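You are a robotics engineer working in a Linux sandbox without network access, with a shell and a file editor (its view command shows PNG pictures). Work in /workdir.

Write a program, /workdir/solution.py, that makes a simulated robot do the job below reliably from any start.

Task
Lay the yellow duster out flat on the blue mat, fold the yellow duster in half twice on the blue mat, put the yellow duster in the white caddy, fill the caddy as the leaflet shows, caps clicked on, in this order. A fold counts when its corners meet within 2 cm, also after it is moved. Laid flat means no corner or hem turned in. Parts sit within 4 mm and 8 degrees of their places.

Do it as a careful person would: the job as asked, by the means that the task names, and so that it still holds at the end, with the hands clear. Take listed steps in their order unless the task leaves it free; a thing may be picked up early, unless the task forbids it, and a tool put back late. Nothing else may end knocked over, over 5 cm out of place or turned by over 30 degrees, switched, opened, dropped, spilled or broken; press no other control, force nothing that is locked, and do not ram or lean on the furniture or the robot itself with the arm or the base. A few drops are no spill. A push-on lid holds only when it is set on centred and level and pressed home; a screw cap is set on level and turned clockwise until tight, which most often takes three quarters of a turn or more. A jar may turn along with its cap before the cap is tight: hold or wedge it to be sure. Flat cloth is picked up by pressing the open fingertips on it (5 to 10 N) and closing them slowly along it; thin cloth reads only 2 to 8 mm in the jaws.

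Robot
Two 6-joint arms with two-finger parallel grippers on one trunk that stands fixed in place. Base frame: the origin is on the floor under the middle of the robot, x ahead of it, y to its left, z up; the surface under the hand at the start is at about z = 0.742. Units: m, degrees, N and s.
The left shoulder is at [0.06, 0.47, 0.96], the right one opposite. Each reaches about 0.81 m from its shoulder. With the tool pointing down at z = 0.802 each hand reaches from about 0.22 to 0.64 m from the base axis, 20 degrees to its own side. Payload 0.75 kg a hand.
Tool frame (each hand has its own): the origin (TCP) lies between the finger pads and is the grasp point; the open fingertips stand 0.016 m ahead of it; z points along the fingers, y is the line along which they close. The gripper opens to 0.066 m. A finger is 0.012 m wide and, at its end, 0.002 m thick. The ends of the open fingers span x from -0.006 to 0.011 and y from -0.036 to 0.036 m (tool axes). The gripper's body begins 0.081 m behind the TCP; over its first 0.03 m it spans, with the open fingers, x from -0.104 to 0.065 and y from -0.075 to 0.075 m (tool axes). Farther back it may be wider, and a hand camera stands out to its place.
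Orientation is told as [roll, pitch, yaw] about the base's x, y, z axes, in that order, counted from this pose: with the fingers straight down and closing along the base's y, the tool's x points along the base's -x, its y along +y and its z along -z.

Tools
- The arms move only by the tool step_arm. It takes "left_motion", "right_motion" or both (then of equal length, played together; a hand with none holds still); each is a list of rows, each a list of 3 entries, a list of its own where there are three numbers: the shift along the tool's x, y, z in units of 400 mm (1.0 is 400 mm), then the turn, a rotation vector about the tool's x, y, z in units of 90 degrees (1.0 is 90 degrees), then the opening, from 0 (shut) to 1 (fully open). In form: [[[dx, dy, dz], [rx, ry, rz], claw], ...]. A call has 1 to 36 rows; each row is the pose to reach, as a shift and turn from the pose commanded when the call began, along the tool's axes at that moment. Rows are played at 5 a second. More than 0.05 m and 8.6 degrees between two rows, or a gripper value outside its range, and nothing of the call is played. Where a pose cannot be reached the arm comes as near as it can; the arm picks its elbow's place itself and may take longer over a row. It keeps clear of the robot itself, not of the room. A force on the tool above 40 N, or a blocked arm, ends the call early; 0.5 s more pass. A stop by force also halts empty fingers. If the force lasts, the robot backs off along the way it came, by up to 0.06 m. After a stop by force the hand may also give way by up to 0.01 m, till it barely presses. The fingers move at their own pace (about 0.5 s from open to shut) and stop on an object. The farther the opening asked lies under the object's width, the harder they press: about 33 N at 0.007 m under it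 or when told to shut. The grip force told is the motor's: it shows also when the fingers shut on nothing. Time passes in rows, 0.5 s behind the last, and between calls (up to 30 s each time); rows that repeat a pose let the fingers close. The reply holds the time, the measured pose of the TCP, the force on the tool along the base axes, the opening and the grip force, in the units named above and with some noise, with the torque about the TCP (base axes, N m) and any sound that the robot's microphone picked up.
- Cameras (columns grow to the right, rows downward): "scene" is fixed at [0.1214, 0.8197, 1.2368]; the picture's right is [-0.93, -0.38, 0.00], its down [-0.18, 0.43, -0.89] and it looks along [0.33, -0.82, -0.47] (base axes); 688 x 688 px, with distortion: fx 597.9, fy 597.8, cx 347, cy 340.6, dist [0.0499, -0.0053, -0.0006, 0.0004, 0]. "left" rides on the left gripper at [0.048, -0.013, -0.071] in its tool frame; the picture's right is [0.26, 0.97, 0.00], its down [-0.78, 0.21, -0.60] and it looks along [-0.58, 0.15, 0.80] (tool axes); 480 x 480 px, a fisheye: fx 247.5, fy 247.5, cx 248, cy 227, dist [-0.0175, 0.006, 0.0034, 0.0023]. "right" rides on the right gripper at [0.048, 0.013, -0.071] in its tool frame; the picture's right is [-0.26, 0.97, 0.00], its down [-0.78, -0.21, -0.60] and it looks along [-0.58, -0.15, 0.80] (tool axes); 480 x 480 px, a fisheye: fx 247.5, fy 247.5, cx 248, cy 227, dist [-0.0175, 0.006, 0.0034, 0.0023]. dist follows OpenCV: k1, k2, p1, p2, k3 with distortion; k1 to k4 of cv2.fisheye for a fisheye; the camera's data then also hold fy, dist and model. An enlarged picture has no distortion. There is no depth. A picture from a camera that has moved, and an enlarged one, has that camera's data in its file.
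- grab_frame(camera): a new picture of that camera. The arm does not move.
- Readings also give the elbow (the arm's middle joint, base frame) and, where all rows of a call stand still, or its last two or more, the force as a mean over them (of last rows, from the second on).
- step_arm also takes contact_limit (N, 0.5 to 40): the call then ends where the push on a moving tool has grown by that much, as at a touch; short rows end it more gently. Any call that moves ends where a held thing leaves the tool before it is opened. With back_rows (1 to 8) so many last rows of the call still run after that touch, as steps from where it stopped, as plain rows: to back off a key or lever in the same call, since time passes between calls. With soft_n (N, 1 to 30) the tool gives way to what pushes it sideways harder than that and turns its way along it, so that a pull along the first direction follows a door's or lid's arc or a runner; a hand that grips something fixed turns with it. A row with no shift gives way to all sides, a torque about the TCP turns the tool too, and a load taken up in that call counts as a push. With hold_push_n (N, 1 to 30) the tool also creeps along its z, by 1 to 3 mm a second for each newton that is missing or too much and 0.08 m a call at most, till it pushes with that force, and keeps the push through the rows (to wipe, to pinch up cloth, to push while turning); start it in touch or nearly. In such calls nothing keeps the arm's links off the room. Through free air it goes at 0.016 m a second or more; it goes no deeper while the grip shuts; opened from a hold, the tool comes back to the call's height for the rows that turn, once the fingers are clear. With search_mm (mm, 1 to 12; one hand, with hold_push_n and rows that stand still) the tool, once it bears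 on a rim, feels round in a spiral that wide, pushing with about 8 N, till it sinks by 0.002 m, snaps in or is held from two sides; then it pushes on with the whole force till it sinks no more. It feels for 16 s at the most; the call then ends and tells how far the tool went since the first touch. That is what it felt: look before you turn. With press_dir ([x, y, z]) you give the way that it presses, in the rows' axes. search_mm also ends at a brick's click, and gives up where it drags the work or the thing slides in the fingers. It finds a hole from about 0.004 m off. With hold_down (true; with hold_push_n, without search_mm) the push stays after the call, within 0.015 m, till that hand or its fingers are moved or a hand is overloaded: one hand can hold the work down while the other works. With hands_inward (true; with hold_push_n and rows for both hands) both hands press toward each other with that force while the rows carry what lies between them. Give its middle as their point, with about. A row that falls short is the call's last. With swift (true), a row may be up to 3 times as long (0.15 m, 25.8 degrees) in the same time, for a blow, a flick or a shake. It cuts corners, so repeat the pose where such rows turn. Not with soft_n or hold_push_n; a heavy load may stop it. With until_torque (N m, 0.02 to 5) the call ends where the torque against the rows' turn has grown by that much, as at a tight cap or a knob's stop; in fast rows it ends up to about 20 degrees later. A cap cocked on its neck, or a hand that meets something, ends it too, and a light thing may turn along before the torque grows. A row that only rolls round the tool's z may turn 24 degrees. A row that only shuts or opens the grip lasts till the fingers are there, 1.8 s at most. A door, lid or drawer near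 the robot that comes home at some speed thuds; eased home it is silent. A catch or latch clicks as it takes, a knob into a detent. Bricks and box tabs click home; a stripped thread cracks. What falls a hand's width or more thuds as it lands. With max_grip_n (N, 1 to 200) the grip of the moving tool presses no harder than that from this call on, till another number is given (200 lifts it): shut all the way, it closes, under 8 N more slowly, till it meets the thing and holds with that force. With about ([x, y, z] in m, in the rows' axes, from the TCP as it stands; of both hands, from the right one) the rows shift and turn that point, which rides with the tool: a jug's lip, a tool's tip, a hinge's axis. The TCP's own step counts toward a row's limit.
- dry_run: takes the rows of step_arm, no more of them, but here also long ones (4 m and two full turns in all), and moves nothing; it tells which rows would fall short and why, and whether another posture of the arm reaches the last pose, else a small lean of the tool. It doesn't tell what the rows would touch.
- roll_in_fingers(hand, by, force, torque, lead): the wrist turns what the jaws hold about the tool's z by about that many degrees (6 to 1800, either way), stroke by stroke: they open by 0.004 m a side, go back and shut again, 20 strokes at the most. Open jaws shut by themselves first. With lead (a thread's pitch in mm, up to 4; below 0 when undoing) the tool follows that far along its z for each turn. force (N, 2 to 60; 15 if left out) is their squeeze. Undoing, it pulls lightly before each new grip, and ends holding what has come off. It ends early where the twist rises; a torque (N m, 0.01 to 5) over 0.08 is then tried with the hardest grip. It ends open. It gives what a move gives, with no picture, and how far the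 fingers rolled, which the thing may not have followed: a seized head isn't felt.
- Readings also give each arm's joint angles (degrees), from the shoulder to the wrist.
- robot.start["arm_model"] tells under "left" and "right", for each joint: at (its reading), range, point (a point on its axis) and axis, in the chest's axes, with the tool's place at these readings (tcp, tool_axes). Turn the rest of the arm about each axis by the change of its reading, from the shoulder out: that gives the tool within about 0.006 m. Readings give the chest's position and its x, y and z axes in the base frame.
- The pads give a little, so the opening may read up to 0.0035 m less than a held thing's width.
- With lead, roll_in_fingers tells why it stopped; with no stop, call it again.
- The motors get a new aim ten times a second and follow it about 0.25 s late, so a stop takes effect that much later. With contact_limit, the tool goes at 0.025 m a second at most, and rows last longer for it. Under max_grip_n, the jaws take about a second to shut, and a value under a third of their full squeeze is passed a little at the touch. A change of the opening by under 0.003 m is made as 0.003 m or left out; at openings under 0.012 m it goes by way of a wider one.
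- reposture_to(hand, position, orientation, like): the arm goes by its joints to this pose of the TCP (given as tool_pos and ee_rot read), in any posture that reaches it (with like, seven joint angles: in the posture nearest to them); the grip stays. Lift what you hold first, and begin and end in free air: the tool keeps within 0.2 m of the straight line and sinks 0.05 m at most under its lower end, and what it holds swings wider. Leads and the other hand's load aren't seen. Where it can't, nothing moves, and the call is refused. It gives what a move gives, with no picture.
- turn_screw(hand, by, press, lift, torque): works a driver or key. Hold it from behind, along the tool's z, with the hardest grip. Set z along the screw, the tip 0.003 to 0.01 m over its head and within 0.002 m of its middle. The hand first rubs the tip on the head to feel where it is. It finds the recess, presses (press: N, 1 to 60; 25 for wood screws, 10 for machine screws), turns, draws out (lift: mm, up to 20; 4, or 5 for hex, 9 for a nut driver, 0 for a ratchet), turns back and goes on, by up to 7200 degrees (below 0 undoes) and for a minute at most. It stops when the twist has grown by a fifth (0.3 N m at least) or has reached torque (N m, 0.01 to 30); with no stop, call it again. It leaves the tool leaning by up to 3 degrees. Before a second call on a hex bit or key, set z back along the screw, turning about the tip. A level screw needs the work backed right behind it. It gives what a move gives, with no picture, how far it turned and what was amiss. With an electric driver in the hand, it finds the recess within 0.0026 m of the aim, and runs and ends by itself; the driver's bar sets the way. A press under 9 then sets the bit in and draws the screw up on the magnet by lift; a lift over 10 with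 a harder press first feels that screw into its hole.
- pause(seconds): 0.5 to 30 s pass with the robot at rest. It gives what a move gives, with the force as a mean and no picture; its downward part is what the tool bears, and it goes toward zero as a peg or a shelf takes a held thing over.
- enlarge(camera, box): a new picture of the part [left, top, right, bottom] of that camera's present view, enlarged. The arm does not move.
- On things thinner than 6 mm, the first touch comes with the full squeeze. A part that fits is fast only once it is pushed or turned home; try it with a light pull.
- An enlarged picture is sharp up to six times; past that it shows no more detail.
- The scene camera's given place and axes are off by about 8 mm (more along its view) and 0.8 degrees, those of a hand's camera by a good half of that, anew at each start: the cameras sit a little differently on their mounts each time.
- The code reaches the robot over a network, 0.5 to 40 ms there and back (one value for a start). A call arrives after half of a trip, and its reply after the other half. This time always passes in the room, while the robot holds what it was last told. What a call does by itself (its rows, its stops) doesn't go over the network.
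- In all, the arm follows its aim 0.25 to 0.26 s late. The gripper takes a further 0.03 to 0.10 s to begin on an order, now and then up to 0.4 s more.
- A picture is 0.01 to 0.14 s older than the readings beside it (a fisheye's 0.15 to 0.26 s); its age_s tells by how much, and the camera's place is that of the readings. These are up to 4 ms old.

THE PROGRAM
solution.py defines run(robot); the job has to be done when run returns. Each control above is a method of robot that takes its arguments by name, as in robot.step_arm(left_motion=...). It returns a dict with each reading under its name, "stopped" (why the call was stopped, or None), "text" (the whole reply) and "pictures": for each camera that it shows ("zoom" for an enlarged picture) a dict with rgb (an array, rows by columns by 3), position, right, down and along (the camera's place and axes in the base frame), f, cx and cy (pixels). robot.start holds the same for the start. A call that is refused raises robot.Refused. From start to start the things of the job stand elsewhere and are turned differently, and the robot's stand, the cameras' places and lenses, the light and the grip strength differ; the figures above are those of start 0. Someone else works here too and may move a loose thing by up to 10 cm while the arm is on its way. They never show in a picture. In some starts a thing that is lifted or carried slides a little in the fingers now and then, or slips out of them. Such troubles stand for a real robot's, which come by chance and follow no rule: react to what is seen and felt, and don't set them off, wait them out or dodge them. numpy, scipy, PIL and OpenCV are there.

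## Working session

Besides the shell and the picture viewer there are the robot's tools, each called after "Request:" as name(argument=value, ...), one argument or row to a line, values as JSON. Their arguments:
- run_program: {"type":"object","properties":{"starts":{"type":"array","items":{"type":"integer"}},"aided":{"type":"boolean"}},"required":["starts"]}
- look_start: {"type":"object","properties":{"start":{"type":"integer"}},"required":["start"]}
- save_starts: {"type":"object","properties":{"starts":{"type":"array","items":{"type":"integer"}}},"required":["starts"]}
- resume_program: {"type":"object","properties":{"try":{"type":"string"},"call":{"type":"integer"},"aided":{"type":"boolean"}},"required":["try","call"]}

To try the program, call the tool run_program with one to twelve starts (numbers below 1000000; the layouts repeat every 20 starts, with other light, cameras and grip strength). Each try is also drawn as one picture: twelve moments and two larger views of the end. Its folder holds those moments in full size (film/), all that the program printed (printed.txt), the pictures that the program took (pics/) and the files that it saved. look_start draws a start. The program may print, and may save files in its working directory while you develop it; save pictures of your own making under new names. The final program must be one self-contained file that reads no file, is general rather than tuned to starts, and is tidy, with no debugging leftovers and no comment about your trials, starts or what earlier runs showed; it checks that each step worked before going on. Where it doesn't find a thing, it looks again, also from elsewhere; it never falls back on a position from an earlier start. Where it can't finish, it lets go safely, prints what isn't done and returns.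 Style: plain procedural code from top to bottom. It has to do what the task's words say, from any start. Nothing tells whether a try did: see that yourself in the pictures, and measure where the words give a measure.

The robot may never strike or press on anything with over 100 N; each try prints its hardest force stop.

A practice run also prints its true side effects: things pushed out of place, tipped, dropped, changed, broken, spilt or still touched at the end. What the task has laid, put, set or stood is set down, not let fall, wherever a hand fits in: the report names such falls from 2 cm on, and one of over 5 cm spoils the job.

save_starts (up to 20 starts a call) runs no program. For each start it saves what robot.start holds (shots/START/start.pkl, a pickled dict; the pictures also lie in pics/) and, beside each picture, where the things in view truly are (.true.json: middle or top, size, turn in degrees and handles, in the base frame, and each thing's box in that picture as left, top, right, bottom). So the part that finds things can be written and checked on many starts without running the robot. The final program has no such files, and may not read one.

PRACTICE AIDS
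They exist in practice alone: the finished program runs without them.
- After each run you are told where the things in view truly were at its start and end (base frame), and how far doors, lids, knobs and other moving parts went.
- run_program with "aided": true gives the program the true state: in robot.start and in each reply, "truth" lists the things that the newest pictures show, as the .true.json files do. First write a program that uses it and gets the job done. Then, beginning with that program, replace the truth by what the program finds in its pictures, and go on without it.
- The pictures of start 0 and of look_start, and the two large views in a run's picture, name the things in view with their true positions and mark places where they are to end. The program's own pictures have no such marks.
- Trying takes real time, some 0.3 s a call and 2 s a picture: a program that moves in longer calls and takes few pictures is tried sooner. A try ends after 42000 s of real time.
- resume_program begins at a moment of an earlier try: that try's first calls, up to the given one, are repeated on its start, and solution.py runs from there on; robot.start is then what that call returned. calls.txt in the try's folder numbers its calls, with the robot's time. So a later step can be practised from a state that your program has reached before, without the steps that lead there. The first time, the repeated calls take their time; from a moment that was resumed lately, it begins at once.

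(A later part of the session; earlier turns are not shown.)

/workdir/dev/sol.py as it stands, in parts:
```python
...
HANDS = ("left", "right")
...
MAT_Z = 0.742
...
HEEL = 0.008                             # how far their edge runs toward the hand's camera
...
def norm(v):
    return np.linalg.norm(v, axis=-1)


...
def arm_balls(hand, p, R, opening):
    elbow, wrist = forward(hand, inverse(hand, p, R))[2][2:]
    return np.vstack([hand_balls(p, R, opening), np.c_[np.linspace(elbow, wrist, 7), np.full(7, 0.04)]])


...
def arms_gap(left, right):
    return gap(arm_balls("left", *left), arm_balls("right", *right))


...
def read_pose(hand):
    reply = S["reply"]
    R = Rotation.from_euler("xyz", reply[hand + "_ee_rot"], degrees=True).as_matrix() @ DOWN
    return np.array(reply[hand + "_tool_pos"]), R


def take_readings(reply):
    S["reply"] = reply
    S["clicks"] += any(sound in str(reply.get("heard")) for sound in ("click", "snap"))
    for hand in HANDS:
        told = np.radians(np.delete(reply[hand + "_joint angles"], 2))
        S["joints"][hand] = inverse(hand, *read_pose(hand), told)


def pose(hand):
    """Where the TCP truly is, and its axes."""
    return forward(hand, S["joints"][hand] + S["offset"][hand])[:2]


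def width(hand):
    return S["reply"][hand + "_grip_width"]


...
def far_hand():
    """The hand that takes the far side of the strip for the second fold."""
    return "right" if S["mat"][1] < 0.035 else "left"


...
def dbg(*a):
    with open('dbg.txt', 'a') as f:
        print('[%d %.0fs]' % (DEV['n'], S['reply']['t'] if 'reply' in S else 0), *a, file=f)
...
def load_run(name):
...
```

View /workdir/v/a.png

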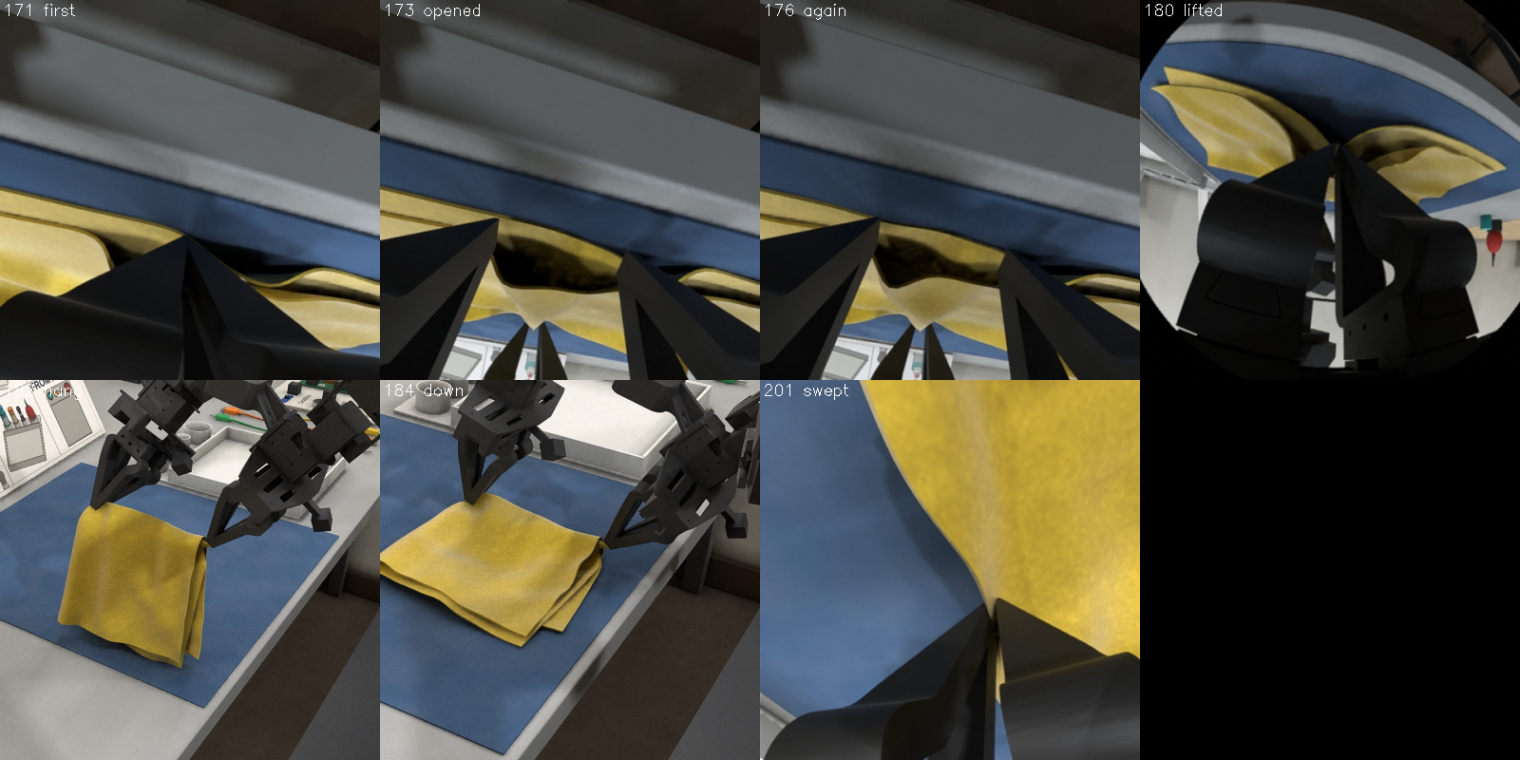

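```bash
cd /workdir && cat > dev/lg.py <<'E'
import sys,glob,os,re
sys.path.insert(0,'/workdir/dev')
from sol import *
log,views=load_run(sys.argv[1]); hand=sys.argv[4]
for l in log:
    if int(sys.argv[2])<=l['n']<=int(sys.argv[3]) and 'view' not in l:
        take_readings(l); p,R=pose(hand); a=l['aim'][hand]
        print(l['n'],'%.1f'%l['t'],l['call'],{k:(len(v) if 'motion' in k else v) for k,v in l['kw'].items()},'heel',((p+R@[HEEL,0,.016]-[0,0,MAT_Z])*1000).round(1),'aim',((a[0]+a[1]@[HEEL,0,.016]-[0,0,MAT_Z])*1000).round(1),'w',width(hand),l[hand+'_force'],l['stopped'],re.findall(r'[^\n]*reach[^\n]*',l['text']))
E
python3 dev/lg.py '046_*' 159 180 left
```

```text
159 233.4 step_arm {'left_motion': 13, 'right_motion': 13} heel [314.4 -57.7  48.8] aim [315.1 -60.2  49. ] w 0.0441 [0.0, -1.6, 2.2] None []
161 235.6 step_arm {'right_motion': 6} heel [314.2 -57.6  48.1] aim [315.1 -60.2  49. ] w 0.0441 [0.9, -1.3, 2.4] None []
162 236.3 step_arm {'left_motion': 1, 'right_motion': 1} heel [314.4 -56.7   8.1] aim [314.6 -60.2  10. ] w 0.0441 [-2.5, 9.5, 2.6] None []
163 237.0 step_arm {'left_motion': 1} heel [314.9 -60.2   9.9] aim [314.6 -60.2  10. ] w 0.0441 [-2.3, 10.2, 2.8] None []
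164 238.4 step_arm {'left_motion': 4} heel [314.9 -60.5   0.9] aim [313.5 -56.2  -8.8] w 0.0441 [-4.8, 12.8, 10.6] None []
166 239.1 step_arm {'left_motion': 1} heel [314.9 -60.6   0.9] aim [313.5 -56.2  -8.8] w 0.0441 [-4.3, 12.9, 12.1] None []
167 239.8 step_arm {'right_motion': 1} heel [314.9 -60.7   0.9] aim [313.5 -56.2  -8.8] w 0.0441 [-4.6, 13.2, 10.7] None []
168 241.2 step_arm {'right_motion': 4} heel [315.2 -60.7   0.8] aim [313.5 -56.2  -8.8] w 0.0437 [-4.5, 10.9, 9.9] None []
169 246.9 step_arm {'left_motion': 2, 'right_motion': 2, 'max_grip_n': 18} heel [313.8 -66.2   1.1] aim [313.5 -56.2  -8.8] w 0.0 [-1.2, 1.9, 6.9] None []
170 247.8 step_arm {'left_motion': 3} heel [312.2 -64.    1.4] aim [313.6 -65.9   7. ] w 0.0 [0.4, -1.3, -1.1] None ['left hand out of reach, approached as far as the arm can: row 2 (row 2: the arm would meet the other arm; short by 0.015 m and 1.0 degrees)']
172 248.9 step_arm {'left_motion': 2} heel [312.1 -64.4   1.5] aim [312.2 -64.    1.4] w 0.0437 [1.2, -1.5, -1.2] None []
174 249.7 step_arm {'left_motion': 4} heel [312.1 -64.5   1.5] aim [326.6 -60.2   7. ] w 0.0437 [0.9, -2.1, -0.6] None ['left hand out of reach, approached as far as the arm can: row 1 (row 1: the arm would meet the other arm; short by 0.013 m and 1.0 degrees)']
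175 251.0 step_arm {'left_motion': 4} heel [316.2 -65.8  -0. ] aim [325.9 -57.9  -5.5] w 0.0437 [-5.5, 8.8, 5.4] None []
177 253.8 step_arm {'left_motion': 2, 'max_grip_n': 18} heel [320.1 -65.9  -0.4] aim [325.9 -57.9  -5.5] w 0.0018 [-1.8, 5.6, 4.4] None []
178 254.8 step_arm {'left_motion': 2, 'right_motion': 2, 'max_grip_n': 18} heel [320.2 -65.9  -0.4] aim [325.9 -57.9  -5.5] w 0.0018 [-2.7, 3.7, 4.9] None []
179 256.4 step_arm {'left_motion': 3, 'right_motion': 3} heel [322.9 -60.5  27. ] aim [326.  -58.1  24. ] w 0.0018 [2.6, -10.6, -4.4] None []
```

```bash
cd /workdir && cat > dev/stat30.py <<'E'
import sys,glob,os,re,pickle
for pat in sys.argv[1:]:
 for d in sorted(glob.glob('/workdir/runs/'+pat)):
    log,st=pickle.load(open(d+'/log.pkl','rb')); ev=[]
    for l in open(d+'/dbg.txt'):
        t=re.match(r'\[(\d+) (\d+)s\] (T \w+|\w+)',l)
        if t and t[3] not in('CHECKPOINT','SIZE','P','SOUND','T step'): ev.append((int(t[1]),t[3]))
    for l in log:
        m=re.findall(r'(\w+) hand out of reach[^\n]*?\((row[^\n]*)\)',l.get('text',''))
        if m:
            before=[e[1] for e in ev if e[0]<l['n']][-1:]; after=[e[1] for e in ev if e[0]>=l['n']][:1]
            print(d[-13:-10],d[-4:],l['n'],before,after,[(h[0],re.sub(r'the arm |short by |degrees|would ','',x)[:75]) for h,x in m])
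E
python3 dev/stat30.py '04[2345]_*' > v/t.txt; wc -l v/t.txt; head -70 v/t.txt; cat src/f_clear.py
```

```text
55 v/t.txt
042 4821 182 ['nip'] ['nip'] [('r', 'row 2: meet the other arm; 0.008 m and 0.0 ')]
042 4842 68 ['MISSED'] ['STEP'] [('r', "row 1: can't take that pose from this posture; 0.0 m and 3.0 ")]
042 4863 195 ['hem'] ['nip'] [('r', 'row 1: meet the other arm; 0.014 m and 0.0 ')]
042 4863 199 ['T lifted'] ['T hang'] [('r', 'row 6: meet the other arm; 0.03 m and 3.0 ')]
043 5241 161 ['nip'] ['nip'] [('r', 'row 2: meet the other arm; 0.009 m and 0.0 ')]
043 5241 163 ['nip'] ['nip'] [('r', 'row 1: meet the other arm; 0.013 m and 2.0 ')]
044 5303 282 ['hem'] ['nip'] [('r', 'row 6: meet the other arm; 0.005 m and 0.0 ')]
044 5303 285 ['hem'] ['nip'] [('l', 'row 3: meet the other arm; 0.007 m and 0.0 ')]
044 5303 286 ['hem'] ['nip'] [('l', 'row 1: meet the other arm; 0.023 m and 1.0 ')]
044 5342 91 ['laid'] ['STEP'] [('r', "row 1: can't take that pose from this posture; 0.0 m and 5.0 ")]
044 5342 257 ['MISSED'] ['STEP'] [('r', "row 1: can't take that pose from this posture; 0.0 m and 3.0 ")]
044 5404 437 ['laid'] ['STEP'] [('l', "row 1: can't take that pose from this posture; 0.0 m and 3.0 ")]
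044 5426 264 ['nip'] ['nip'] [('l', 'row 1: meet the other arm; 0.006 m and 0.0 ')]
044 5426 266 ['nip'] ['nip'] [('l', 'row 1: meet the other arm; 0.014 m and 1.0 ')]
044 5426 326 ['laid'] ['STEP'] [('l', "row 1: can't take that pose from this posture; 0.0 m and 3.0 ")]
045 5520 161 ['heel'] ['heel'] [('l', 'row 3: meet the other arm; 0.01 m and 0.0 ')]
045 5520 164 ['heel'] ['heel'] [('l', 'row 2: meet the other arm; 0.01 m and 1.0 ')]
045 5520 555 ['heel'] ['heel'] [('l', 'row 3: meet the other arm; 0.006 m and 0.0 ')]
045 5520 558 ['heel'] ['heel'] [('l', 'row 3: meet the other arm; 0.021 m and 1.0 ')]
045 5520 565 ['nip'] ['nip'] [('l', 'row 1: meet the other arm; 0.011 m and 1.0 ')]
045 5520 567 ['nip'] ['nip'] [('l', 'row 1: meet the other arm; 0.026 m and 2.0 ')]
045 5520 572 ['MISSED'] ['T FOLD2'] [('l', 'row 1: meet the other arm; 0.004 m and 0.0 ')]
045 5520 584 ['heel'] ['heel'] [('l', 'row 3: meet the other arm; 0.012 m and 1.0 ')]
045 5520 587 ['heel'] ['heel'] [('l', 'row 2: meet the other arm; 0.01 m and 0.0 ')]
045 5520 594 ['nip'] ['nip'] [('l', 'row 1: meet the other arm; 0.015 m and 1.0 ')]
045 5520 596 ['nip'] ['nip'] [('l', 'row 1: meet the other arm; 0.02 m and 2.0 ')]
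045 5521 196 ['heel'] ['heel'] [('r', 'row 3: meet the other arm; 0.015 m and 1.0 ')]
045 5521 199 ['heel'] ['heel'] [('r', 'row 2: meet the other arm; 0.009 m and 0.0 ')]
045 5521 206 ['nip'] ['nip'] [('r', 'row 1: meet the other arm; 0.017 m and 1.0 ')]
045 5521 208 ['nip'] ['nip'] [('r', 'row 1: meet the other arm; 0.028 m and 2.0 ')]
045 5521 213 ['MISSED'] ['T FOLD2'] [('r', 'row 3: meet the other arm; 0.009 m and 0.0 ')]
045 5521 238 ['heel'] ['heel'] [('r', 'row 3: meet the other arm; 0.014 m and 1.0 ')]
045 5521 241 ['heel'] ['heel'] [('r', 'row 2: meet the other arm; 0.009 m and 0.0 ')]
045 5521 248 ['nip'] ['nip'] [('r', 'row 1: meet the other arm; 0.013 m and 0.0 ')]
045 5521 250 ['nip'] ['nip'] [('r', 'row 1: meet the other arm; 0.03 m and 2.0 ')]
045 5521 255 ['MISSED'] ['T FOLD2'] [('r', 'row 2: meet the other arm; 0.028 m and 0.0 ')]
045 5521 377 ['heel'] ['heel'] [('r', 'row 3: meet the other arm; 0.015 m and 1.0 ')]
045 5521 380 ['heel'] ['heel'] [('r', 'row 3: meet the other arm; 0.013 m and 0.0 ')]
045 5521 446 ['short'] ['STEP'] [('r', 'row 13: joint 2 at its end (1 is at the shoulder); 0.014 m and 1.0 ')]
045 5523 187 ['hem'] ['heel'] [('r', 'row 6: meet the other arm; 0.004 m and 0.0 ')]
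045 5526 169 ['heel'] ['heel'] [('l', 'row 3: meet the other arm; 0.01 m and 1.0 ')]
045 5526 176 ['nip'] ['nip'] [('l', 'row 2: meet the other arm; 0.016 m and 0.0 ')]
045 5526 178 ['nip'] ['nip'] [('l', 'row 1: meet the other arm; 0.014 m and 2.0 ')]
045 5528 297 ['heel'] ['heel'] [('l', 'row 3: meet the other arm; 0.007 m and 0.0 ')]
045 5528 502 ['laid'] ['STEP'] [('r', "row 1: can't take that pose from this posture; 0.0 m and 3.0 ")]
045 5529 167 ['nip'] ['STOP'] [('l', 'row 2: meet the other arm; 0.014 m and 0.0 ')]
045 5529 169 ['nip'] ['STOP'] [('l', 'row 1: meet the other arm; 0.01 m and 1.0 ')]
045 5529 351 ['heel'] ['heel'] [('l', 'row 3: meet the other arm; 0.019 m and 1.0 ')]
045 5532 268 ['heel'] ['heel'] [('r', 'row 3: meet the other arm; 0.006 m and 0.0 ')]
045 5532 271 ['heel'] ['heel'] [('r', 'row 2: meet the other arm; 0.013 m and 1.0 ')]
045 5537 405 ['heel'] ['heel'] [('l', 'row 3: meet the other arm; 0.006 m and 0.0 ')]
045 5537 408 ['heel'] ['heel'] [('l', 'row 2: meet the other arm; 0.014 m and 1.0 ')]
045 5537 593 ['heel'] ['heel'] [('l', 'row 3: meet the other arm; 0.015 m and 1.0 ')]
045 5538 267 ['laid'] ['STEP'] [('l', "row 1: can't take that pose from this posture; 0.0 m and 3.0 ")]
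045 5538 552 ['nip'] ['STOP'] [('r', 'row 2: meet the other arm; 0.008 m and 0.0 ')]


# ---------------------------------------------------------------- keeping clear

# The parts are round. Their shapes as (height, radius), and their colours with the heights between which these show (mm).
SHAPES = {"bottle": [(0, 15.7), (20, 15.7), (60, 15.7), (74, 15.7), (75, 15), (75, 10), (88, 10), (92, 7), (92, 6), (101, 6)],
          "tube": [(0, 12.7), (22, 12.7), (58, 12.7), (71, 12.7), (72, 12), (72, 9.6), (78.5, 9.6), (82, 8.3)],
          "brush": [(0, 8.6), (25, 8.6), (45, 8.6), (45, 7.5), (56, 7.5), (76, 10.7), (86, 7)],
          "blower": [(0, 20.7), (25, 20.7), (25, 15), (38, 20.8), (48, 21.9), (56, 21.3), (70, 17), (78, 11), (83, 4.5), (115, 1.7)],
          "bottle cap": [(0, 13.3), (29.4, 13.3), (30, 12.7)],
          "tube cap": [(0, 13.3), (14.6, 13.3), (15.2, 12.7)]}
COLOURS = {"bottle": ("teal", (0, 20), (60, 75)), "tube": ("orange", (0, 22), (58, 82)), "brush": ("red", (0, 45)),
           "blower": ("red", (25, 83)), "bottle cap": ("teal", (0, 30)), "tube cap": ("orange", (0, 16))}
PARTS = {name: (max(r for _, r in shape) / 1000, shape[-1][0] / 1000) for name, shape in SHAPES.items()}      # radius and height


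def part_balls(name, place):
    radius, height = PARTS[name]
    return np.array([[*(place[0] + z * place[1]), radius + 0.002] for z in np.arange(height - 0.6 * radius, 0, -radius)])


def fixed_balls():
    """Balls along the edge of the robot's own platform, and over the face of the leaflet behind the mat."""
    x, y = S["mat"][0] + MAT_HALF[0], S["mat"][1]
    return np.array([[0.13, across, 0.80, 0.045] for across in np.arange(-0.6, 0.61, 0.04)]
                    + [[x + 0.045 + 0.55 * z, y + across, TABLE_Z + z, 0.025] for across in np.arange(-0.16, 0.161, 0.04) for z in np.arange(0, 0.2, 0.035)])


def obstacles():
    """Balls that fill out what is fixed, the parts and the caddy's walls."""
    balls = [fixed_balls()] + [part_balls(name, place) for name, place in S["parts"].items()]
    if "caddy" in S:
        rim = caddy_point([[-0.102, 0.102], [0.165, 0.102], [0.165, -0.102], [-0.102, -0.102], [-0.102, 0.102]])
        balls.append([[p[0], p[1], 0.759, 0.012] for a, b in zip(rim, rim[1:]) for p in np.linspace(a, b, 16)])
    return np.vstack(balls)


def caddy_point(local):
    """From the caddy's own plan, whose origin is the middle of the tray, to the base frame."""
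    return S["caddy"][:2] + np.asarray(local, float) @ turn_z(S["caddy"][2])[:2, :2].T


def room_gap(goal):
    return gap(hand_balls(*goal), obstacles())


def way_gap(ways):
    """The least gap between the two arms as they follow equally long lists of waypoints from where they are."""
    ways = {hand: [S["aim"][hand]] + ways.get(hand, []) for hand in HANDS}
    legs = max(len(way) for way in ways.values()) - 1
    ways = {hand: way + [way[-1]] * (legs + 1 - len(way)) for hand, way in ways.items()}
    return min(arms_gap(*[blend(ways[hand][i], ways[hand][i + 1], t) for hand in HANDS])
               for i in range(legs) for t in (0.2, 0.4, 0.6, 0.8, 1.0))


def raised(goal, by):
    return goal[0] + by * UP, goal[1], goal[2]


def pulled_in(hand, p, R, margin=0.01):
    """The nearest point to p, toward the shoulder, that the hand reaches with these axes."""
    for _ in range(60):
        if norm(p - 0.2 * R[:, 2] - S["shoulder"][hand]) < ARM_SPAN - margin:
            break
        p = p - 0.005 * at_height(direction(bearing(hand, p)), 0)
    return p


def glide(hand, start, end):
    """Waypoints from one pose to another along which the joints move evenly, so that the wrist never straightens and flips."""
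    a, b = inverse(hand, *start[:2]), inverse(hand, *end[:2])
    points = []
    for t in (0.25, 0.5, 0.75):
        straight = blend(start, end, t)
        p, R = forward(hand, a + t * (b - a))[:2]
        points.append(straight if reachable(hand, *straight[:2]) else (at_height(p, max(p[2], straight[0][2])), R, straight[2]))
    return points + [end]


def travel(goals, hold=0):
    """Take hands to a pose, or a list of them, by way of a height that clears the table's things, and clear of each other."""
    def way(hand, back):
        rest = goals[hand] if isinstance(goals[hand], list) else [goals[hand]]
        points = []
        for p, R, opening in (S["aim"][hand], rest[0]):
            p = at_height(p, max(p[2], 0.895)) - back * at_height(direction(bearing(hand, p)), 0)
            while inverse(hand, p, R)[4] < np.radians(10) and p[2] < 1.1:
                p = p + 0.01 * UP
            points.append((pulled_in(hand, p, R, 0), R, opening))
        return points[:1] + glide(hand, *points) + rest

    for attempt in range(2):
        for hand in S["adrift"] & set(goals):
            move({hand: way(hand, 0)[0]})
            find_track(hand)
        for back in (0.0, 0.06, 0.12, 0.18):
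            ways = {hand: way(hand, back) for hand in goals}
            if way_gap(ways) > 0.012:
                break
        if not move(ways, hold=hold):
            return
```

```bash
cd /workdir && cat src/b_kin.py; cat > dev/stat31.py <<'E'
import sys,glob,os,re
sys.path.insert(0,'/workdir/dev')
from sol import *
for pat in sys.argv[1:]:
 for d in sorted(glob.glob('/workdir/runs/'+pat)):
    log,views=load_run(os.path.basename(d))
    for l in log:
        if 'meet the other arm' in l.get('text',''):
            take_readings(l); P={h:(*pose(h),width(h)) for h in HANDS}; Q={h:(*read_pose(h),width(h)) for h in HANDS}
            A,B=[arm_balls(h,*Q[h]) for h in HANDS]
            D=norm(A[:,None,:3]-B[None,:,:3])-A[:,None,3]-B[None,:,3]; i,j=np.unravel_index(D.argmin(),D.shape)
            print(d[-4:],l['n'],far_hand()[0],'gap true %.0f read %.0f'%(arms_gap(P['left'],P['right'])*1000,D.min()*1000),'balls',i,j,'lean',[round(np.degrees(np.arccos(-P[h][1][2,2]))) for h in HANDS],'d',((P['left'][0]-P['right'][0])*1000).round(),'w',[round(width(h)*1000) for h in HANDS])
E
python3 dev/stat31.py '04[23456]_*'
```

```text
# ---------------------------------------------------------------- geometry and kinematics

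DOWN = np.diag([-1.0, 1.0, -1.0])
FLANGE = np.array([[0.0, 0.0, 1.0], [0.0, 1.0, 0.0], [-1.0, 0.0, 0.0]])
SOFTNESS = np.radians([0, 0.15, 0.165, 0, 0.5, 0])      # how far the joints that bear weight give to a newton metre
ARM_SPAN = 0.592                         # farthest shoulder-to-wrist distance that is used


def rotvec(v):
    return cv2.Rodrigues(np.asarray(v, float))[0]


def rotlog(R):
    return Rotation.from_matrix(R).as_rotvec()


def turn_z(deg):
    return rotvec([0, 0, np.radians(deg)])


def unit(v):
    v = np.asarray(v, float)
    return v / (np.linalg.norm(v, axis=-1, keepdims=True) + 1e-12)


def norm(v):
    return np.linalg.norm(v, axis=-1)


def wrap(deg, period=360):
    return (deg + period / 2) % period - period / 2


def angle_of(v):
    return np.degrees(np.arctan2(v[1], v[0]))


def direction(deg):
    return np.array([np.cos(np.radians(deg)), np.sin(np.radians(deg))])


def at_height(xy, z):
    return np.array([xy[0], xy[1], z])


def facing(heading, tilt=0.0, twist=0.0):
    """Tool axes with the fingers leaning by tilt toward heading; without twist they close level, across it."""
    return turn_z(heading) @ rotvec([0, -np.radians(tilt), 0]) @ turn_z(twist) @ DOWN


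def bearing(hand, p):
    return angle_of(np.asarray(p)[:2] - S["shoulder"][hand][:2])


def forward(hand, q):
    """TCP, tool axes and the joints' axes and points for six joint angles (radians)."""
    s = -SIDE[hand]
    shoulder = S["shoulder"][hand]
    R1 = rotvec([0, 0, s * q[0]])
    R2 = R1 @ rotvec([0, q[1], 0])
    R3 = R2 @ rotvec([0, q[2] - np.pi / 2, 0])
    R5 = R3 @ rotvec([s * q[3], 0, 0]) @ rotvec([0, q[4], 0])
    elbow = shoulder + R2 @ [0.06, 0, 0.3]
    wrist = elbow + 0.3 * R3[:, 0]
    R = R5 @ rotvec([s * q[5], 0, 0]) @ FLANGE
    return wrist + 0.2 * R[:, 2], R, (R1[:, 1], R5[:, 1], elbow, wrist)


def inverse(hand, p, R, near=None):
    """Joint angles (radians) for a tool pose, in the wrist posture nearest to near."""
    s = -SIDE[hand]
    w = p - 0.2 * R[:, 2] - S["shoulder"][hand]
    yaw, out, d = np.arctan2(w[1], w[0]), np.hypot(w[0], w[1]), norm(w)
    upper, lower, crank = np.hypot(0.06, 0.3), 0.3, np.arctan2(0.06, 0.3)
    at_shoulder = np.arccos(np.clip((upper ** 2 + d ** 2 - lower ** 2) / (2 * upper * d), -1, 1))
    at_elbow = np.arccos(np.clip((upper ** 2 + lower ** 2 - d ** 2) / (2 * upper * lower), -1, 1))
    q2, q3 = np.arctan2(out, w[2]) - at_shoulder - crank, np.pi - at_elbow + crank
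    M = (rotvec([0, 0, yaw]) @ rotvec([0, q2 + q3 - np.pi / 2, 0])).T @ R @ FLANGE.T
    roll, pitch = np.arctan2(M[1, 0], -M[2, 0]), np.arccos(np.clip(M[0, 0], -1, 1))
    twist = np.arctan2(M[0, 1], M[0, 2])
    both = wrap(np.array([[s * yaw, q2, q3, s * roll, pitch, s * twist],
                          [s * yaw, q2, q3, s * roll + np.pi, -pitch, s * twist + np.pi]]), 2 * np.pi)
    return both[np.argmin(np.abs(both[:, 3] - (0 if near is None else near[3])))]


def reachable(hand, p, R, margin=0.0):
    d = norm(p - 0.2 * R[:, 2] - S["shoulder"][hand])
    q = np.degrees(inverse(hand, p, R))
    return (0.16 < d < ARM_SPAN - margin and q[1] - np.degrees(S["offset"][hand][1]) < 69 - 200 * margin
            and 8 < q[4] < 120 and abs(q[5]) < 165 and abs(q[3]) < 80)


def least_tilt(hand, points, heading, most=45, margin=0.012, least=0):
    """The smallest lean toward heading with which the hand reaches all the points, or None."""
    for tilt in np.arange(least, most + 0.1, 2.5):
        if all(reachable(hand, p, facing(heading, tilt), margin) for p in points):
            return tilt
    return None


def pressed(hand, goal, force):
    """The pose to aim at so that the soft arm bears straight down on goal with a force."""
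    q = inverse(hand, *goal[:2])
    p, _, (hinge, wrist_hinge, elbow, wrist) = forward(hand, q)
    for joint, axis, point in ((1, hinge, S["shoulder"][hand]), (2, hinge, elbow), (4, wrist_hinge, wrist)):
        q[joint] -= force * SOFTNESS[joint] * np.cross(axis, p - point)[2]
    return (*forward(hand, q)[:2], goal[2])


def sag(hand, q):
    """How far gravity pulls each joint off its command (radians)."""
    p, R, (hinge, wrist_hinge, elbow, wrist) = forward(hand, q)
    shoulder = S["shoulder"][hand]
    loads = [(7.8, (shoulder + elbow) / 2), (6.9, (elbow + wrist) / 2), (8.8, wrist + 0.07 * R[:, 2] - 0.01 * R[:, 0])]

    def torque(axis, point, first):
        return sum(w * (axis[1] * (c - point)[0] - axis[0] * (c - point)[1]) for w, c in loads[first:])

    return SOFTNESS * [0, torque(hinge, shoulder, 0), torque(hinge, elbow, 1), 0, torque(wrist_hinge, wrist, 2), 0]


def hand_balls(p, R, opening):
    """Balls (x, y, z, radius) that fill out a hand."""
    half = opening / 2
    local = np.array([[0.002, half + 0.003, 0.008, 0.009], [0.002, half + 0.009, -0.012, 0.014], [0.0, half + 0.016, -0.036, 0.021],
                      [0.0, half + 0.018, -0.064, 0.024], [0.0, 0.05, -0.10, 0.032]])
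    local = np.vstack([local, local * [1, -1, 1, 1],
                       [[0.05, 0, -0.082, 0.026], [0, 0, -0.105, 0.04], [0, 0, -0.15, 0.04], [0, 0, -0.2, 0.04],
                        [-0.05, 0, -0.135, 0.025], [-0.088, 0, -0.122, 0.036]]])
    return np.c_[p + local[:, :3] @ R.T, local[:, 3]]


def finger_points(p, R, opening):
    """Points along the edges of the slim ends of the two fingers."""
    tip = np.array([[0.008, 0, 0.016], [0.008, 0.003, 0.016], [-0.004, 0, 0.016], [-0.004, 0.003, 0.016]])
    knee = np.array([[0.012, 0, -0.014], [0.012, 0.023, -0.014], [-0.015, 0, -0.014], [-0.015, 0.012, -0.014]])
    finger = np.linspace(tip, knee, 6).reshape(-1, 3) + [0, opening / 2, 0]
    return p + np.vstack([finger, finger * [1, -1, 1]]) @ R.T


def fine_balls(p, R, opening):
    """Like hand_balls, with the ends of the fingers traced closely."""
    points, balls = finger_points(p, R, opening), hand_balls(p, R, opening)
    return np.vstack([np.c_[points, np.zeros(len(points))], balls[balls[:, 3] > 0.02]])


def arm_balls(hand, p, R, opening):
    elbow, wrist = forward(hand, inverse(hand, p, R))[2][2:]
    return np.vstack([hand_balls(p, R, opening), np.c_[np.linspace(elbow, wrist, 7), np.full(7, 0.04)]])


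def gap(balls, others):
    """The least distance between two sets of balls."""
    if not len(others):
        return 1.0
    return (norm(balls[:, None, :3] - others[None, :, :3]) - balls[:, None, 3] - others[None, :, 3]).min()


def arms_gap(left, right):
    return gap(arm_balls("left", *left), arm_balls("right", *right))


4821 182 l gap true 10 read 17 balls 21 15 lean [18, 35] d [151.   9.  -9.] w [8, 0]
4863 195 r gap true 23 read 21 balls 15 20 lean [36, 13] d [-152.  -10.   -6.] w [44, 45]
4863 199 r gap true 25 read 22 balls 15 21 lean [36, 13] d [-145.   21.   -1.] w [2, 2]
5241 161 l gap true 13 read 20 balls 21 15 lean [18, 35] d [157.   6.  -5.] w [10, 0]
5241 163 l gap true 11 read 18 balls 21 15 lean [18, 36] d [157.   4.  -8.] w [10, 51]
5303 282 r gap true 19 read 17 balls 15 21 lean [36, 12] d [-148.    1.    2.] w [44, 44]
5303 285 r gap true 18 read 15 balls 15 21 lean [36, 13] d [-144.    5.   -7.] w [44, 44]
5303 286 r gap true 17 read 14 balls 15 21 lean [36, 13] d [-144.    4.   -5.] w [44, 44]
5426 264 r gap true 13 read 19 balls 15 21 lean [30, 12] d [-145.   -7.    3.] w [0, 9]
5426 266 r gap true 13 read 19 balls 15 21 lean [30, 12] d [-145.   -7.    4.] w [52, 9]
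5520 161 r gap true 7 read 2 balls 15 21 lean [27, 11] d [-147.   -2.   12.] w [45, 42]
5520 164 r gap true 5 read -2 balls 15 22 lean [27, 12] d [-139.   -3.   10.] w [45, 42]
5520 555 r gap true 13 read 7 balls 15 21 lean [30, 12] d [-148.   -2.   10.] w [44, 44]
5520 558 r gap true 17 read 10 balls 15 21 lean [30, 12] d [-155.   -4.   11.] w [44, 44]
5520 565 r gap true 24 read 17 balls 15 21 lean [30, 12] d [-157.   -2.    1.] w [0, 8]
5520 567 r gap true 22 read 16 balls 15 21 lean [30, 12] d [-156.   -1.    2.] w [52, 8]
5520 572 r gap true 9 read 2 balls 15 21 lean [30, 11] d [-152.   -1.   19.] w [45, 44]
5520 584 r gap true 16 read 10 balls 15 21 lean [30, 12] d [-147.   -5.    5.] w [44, 44]
5520 587 r gap true 15 read 9 balls 15 21 lean [30, 12] d [-146.   -6.    5.] w [44, 44]
5520 594 r gap true 18 read 12 balls 15 21 lean [30, 12] d [-147.    2.    3.] w [0, 8]
5520 596 r gap true 17 read 12 balls 15 21 lean [30, 12] d [-147.    2.    4.] w [52, 8]
5521 196 l gap true 13 read 19 balls 21 15 lean [12, 30] d [151.   2.  -5.] w [44, 44]
5521 199 l gap true 8 read 14 balls 21 15 lean [12, 30] d [143.   2.  -5.] w [44, 44]
5521 206 l gap true 16 read 22 balls 21 15 lean [12, 30] d [150.   4.   1.] w [9, 0]
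5521 208 l gap true 16 read 22 balls 21 15 lean [12, 30] d [150.   3.   1.] w [9, 52]
5521 213 l gap true 0 read 10 balls 20 15 lean [11, 29] d [167.   6. -63.] w [45, 45]
5521 238 l gap true 10 read 16 balls 21 15 lean [12, 30] d [149.  -2.  -6.] w [44, 44]
5521 241 l gap true 7 read 13 balls 21 15 lean [12, 30] d [141.   1.  -5.] w [44, 44]
5521 248 l gap true 20 read 25 balls 21 15 lean [12, 30] d [154.   3.   2.] w [10, 0]
5521 250 l gap true 19 read 25 balls 21 15 lean [12, 30] d [154.   3.   1.] w [10, 52]
5521 255 l gap true 5 read 12 balls 21 15 lean [11, 30] d [157.   1. -25.] w [44, 45]
5521 377 l gap true 11 read 17 balls 21 15 lean [18, 36] d [151.   7.  -7.] w [42, 44]
5521 380 l gap true 3 read 10 balls 21 15 lean [17, 36] d [142.   8. -15.] w [45, 44]
5523 187 r gap true 15 read 11 balls 15 21 lean [30, 12] d [-152.    1.    1.] w [44, 45]
5526 169 r gap true 10 read 15 balls 15 21 lean [36, 17] d [-148.    0.   12.] w [44, 42]
5526 176 r gap true 13 read 18 balls 15 21 lean [36, 18] d [-151.    1.    7.] w [0, 7]
5526 178 r gap true 12 read 17 balls 15 21 lean [36, 18] d [-151.    1.    8.] w [52, 7]
5528 297 r gap true 10 read 11 balls 15 21 lean [30, 12] d [-144.   -6.   14.] w [44, 42]
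5529 167 r gap true 18 read 18 balls 15 21 lean [36, 18] d [-156.    7.    4.] w [0, 9]
5529 169 r gap true 14 read 15 balls 15 21 lean [36, 18] d [-155.    4.    9.] w [52, 9]
5529 351 r gap true 14 read 15 balls 15 21 lean [36, 18] d [-152.   -5.    2.] w [43, 44]
5532 268 l gap true 10 read 7 balls 13 15 lean [12, 27] d [146.  -4.  -9.] w [44, 44]
5532 271 l gap true 9 read 0 balls 12 15 lean [12, 27] d [138.  -5.  -6.] w [44, 44]
5537 405 r gap true 12 read 5 balls 15 22 lean [27, 12] d [-148.   10.    9.] w [44, 44]
5537 408 r gap true 9 read -2 balls 15 12 lean [27, 12] d [-138.    7.    5.] w [44, 44]
5537 593 r gap true 16 read 9 balls 15 21 lean [36, 18] d [-154.   -5.    5.] w [44, 44]
5538 552 l gap true 11 read 4 balls 12 15 lean [13, 27] d [148.   1.  -5.] w [7, 0]
5537 170 r gap true 17 read 11 balls 15 21 lean [36, 19] d [-154.   -8.    0.] w [0, 8]
5537 174 r gap true 17 read 11 balls 15 21 lean [36, 19] d [-155.   -9.    1.] w [44, 8]
5537 187 r gap true 12 read 2 balls 15 21 lean [39, 18] d [-150.    1.   39.] w [45, 44]
```

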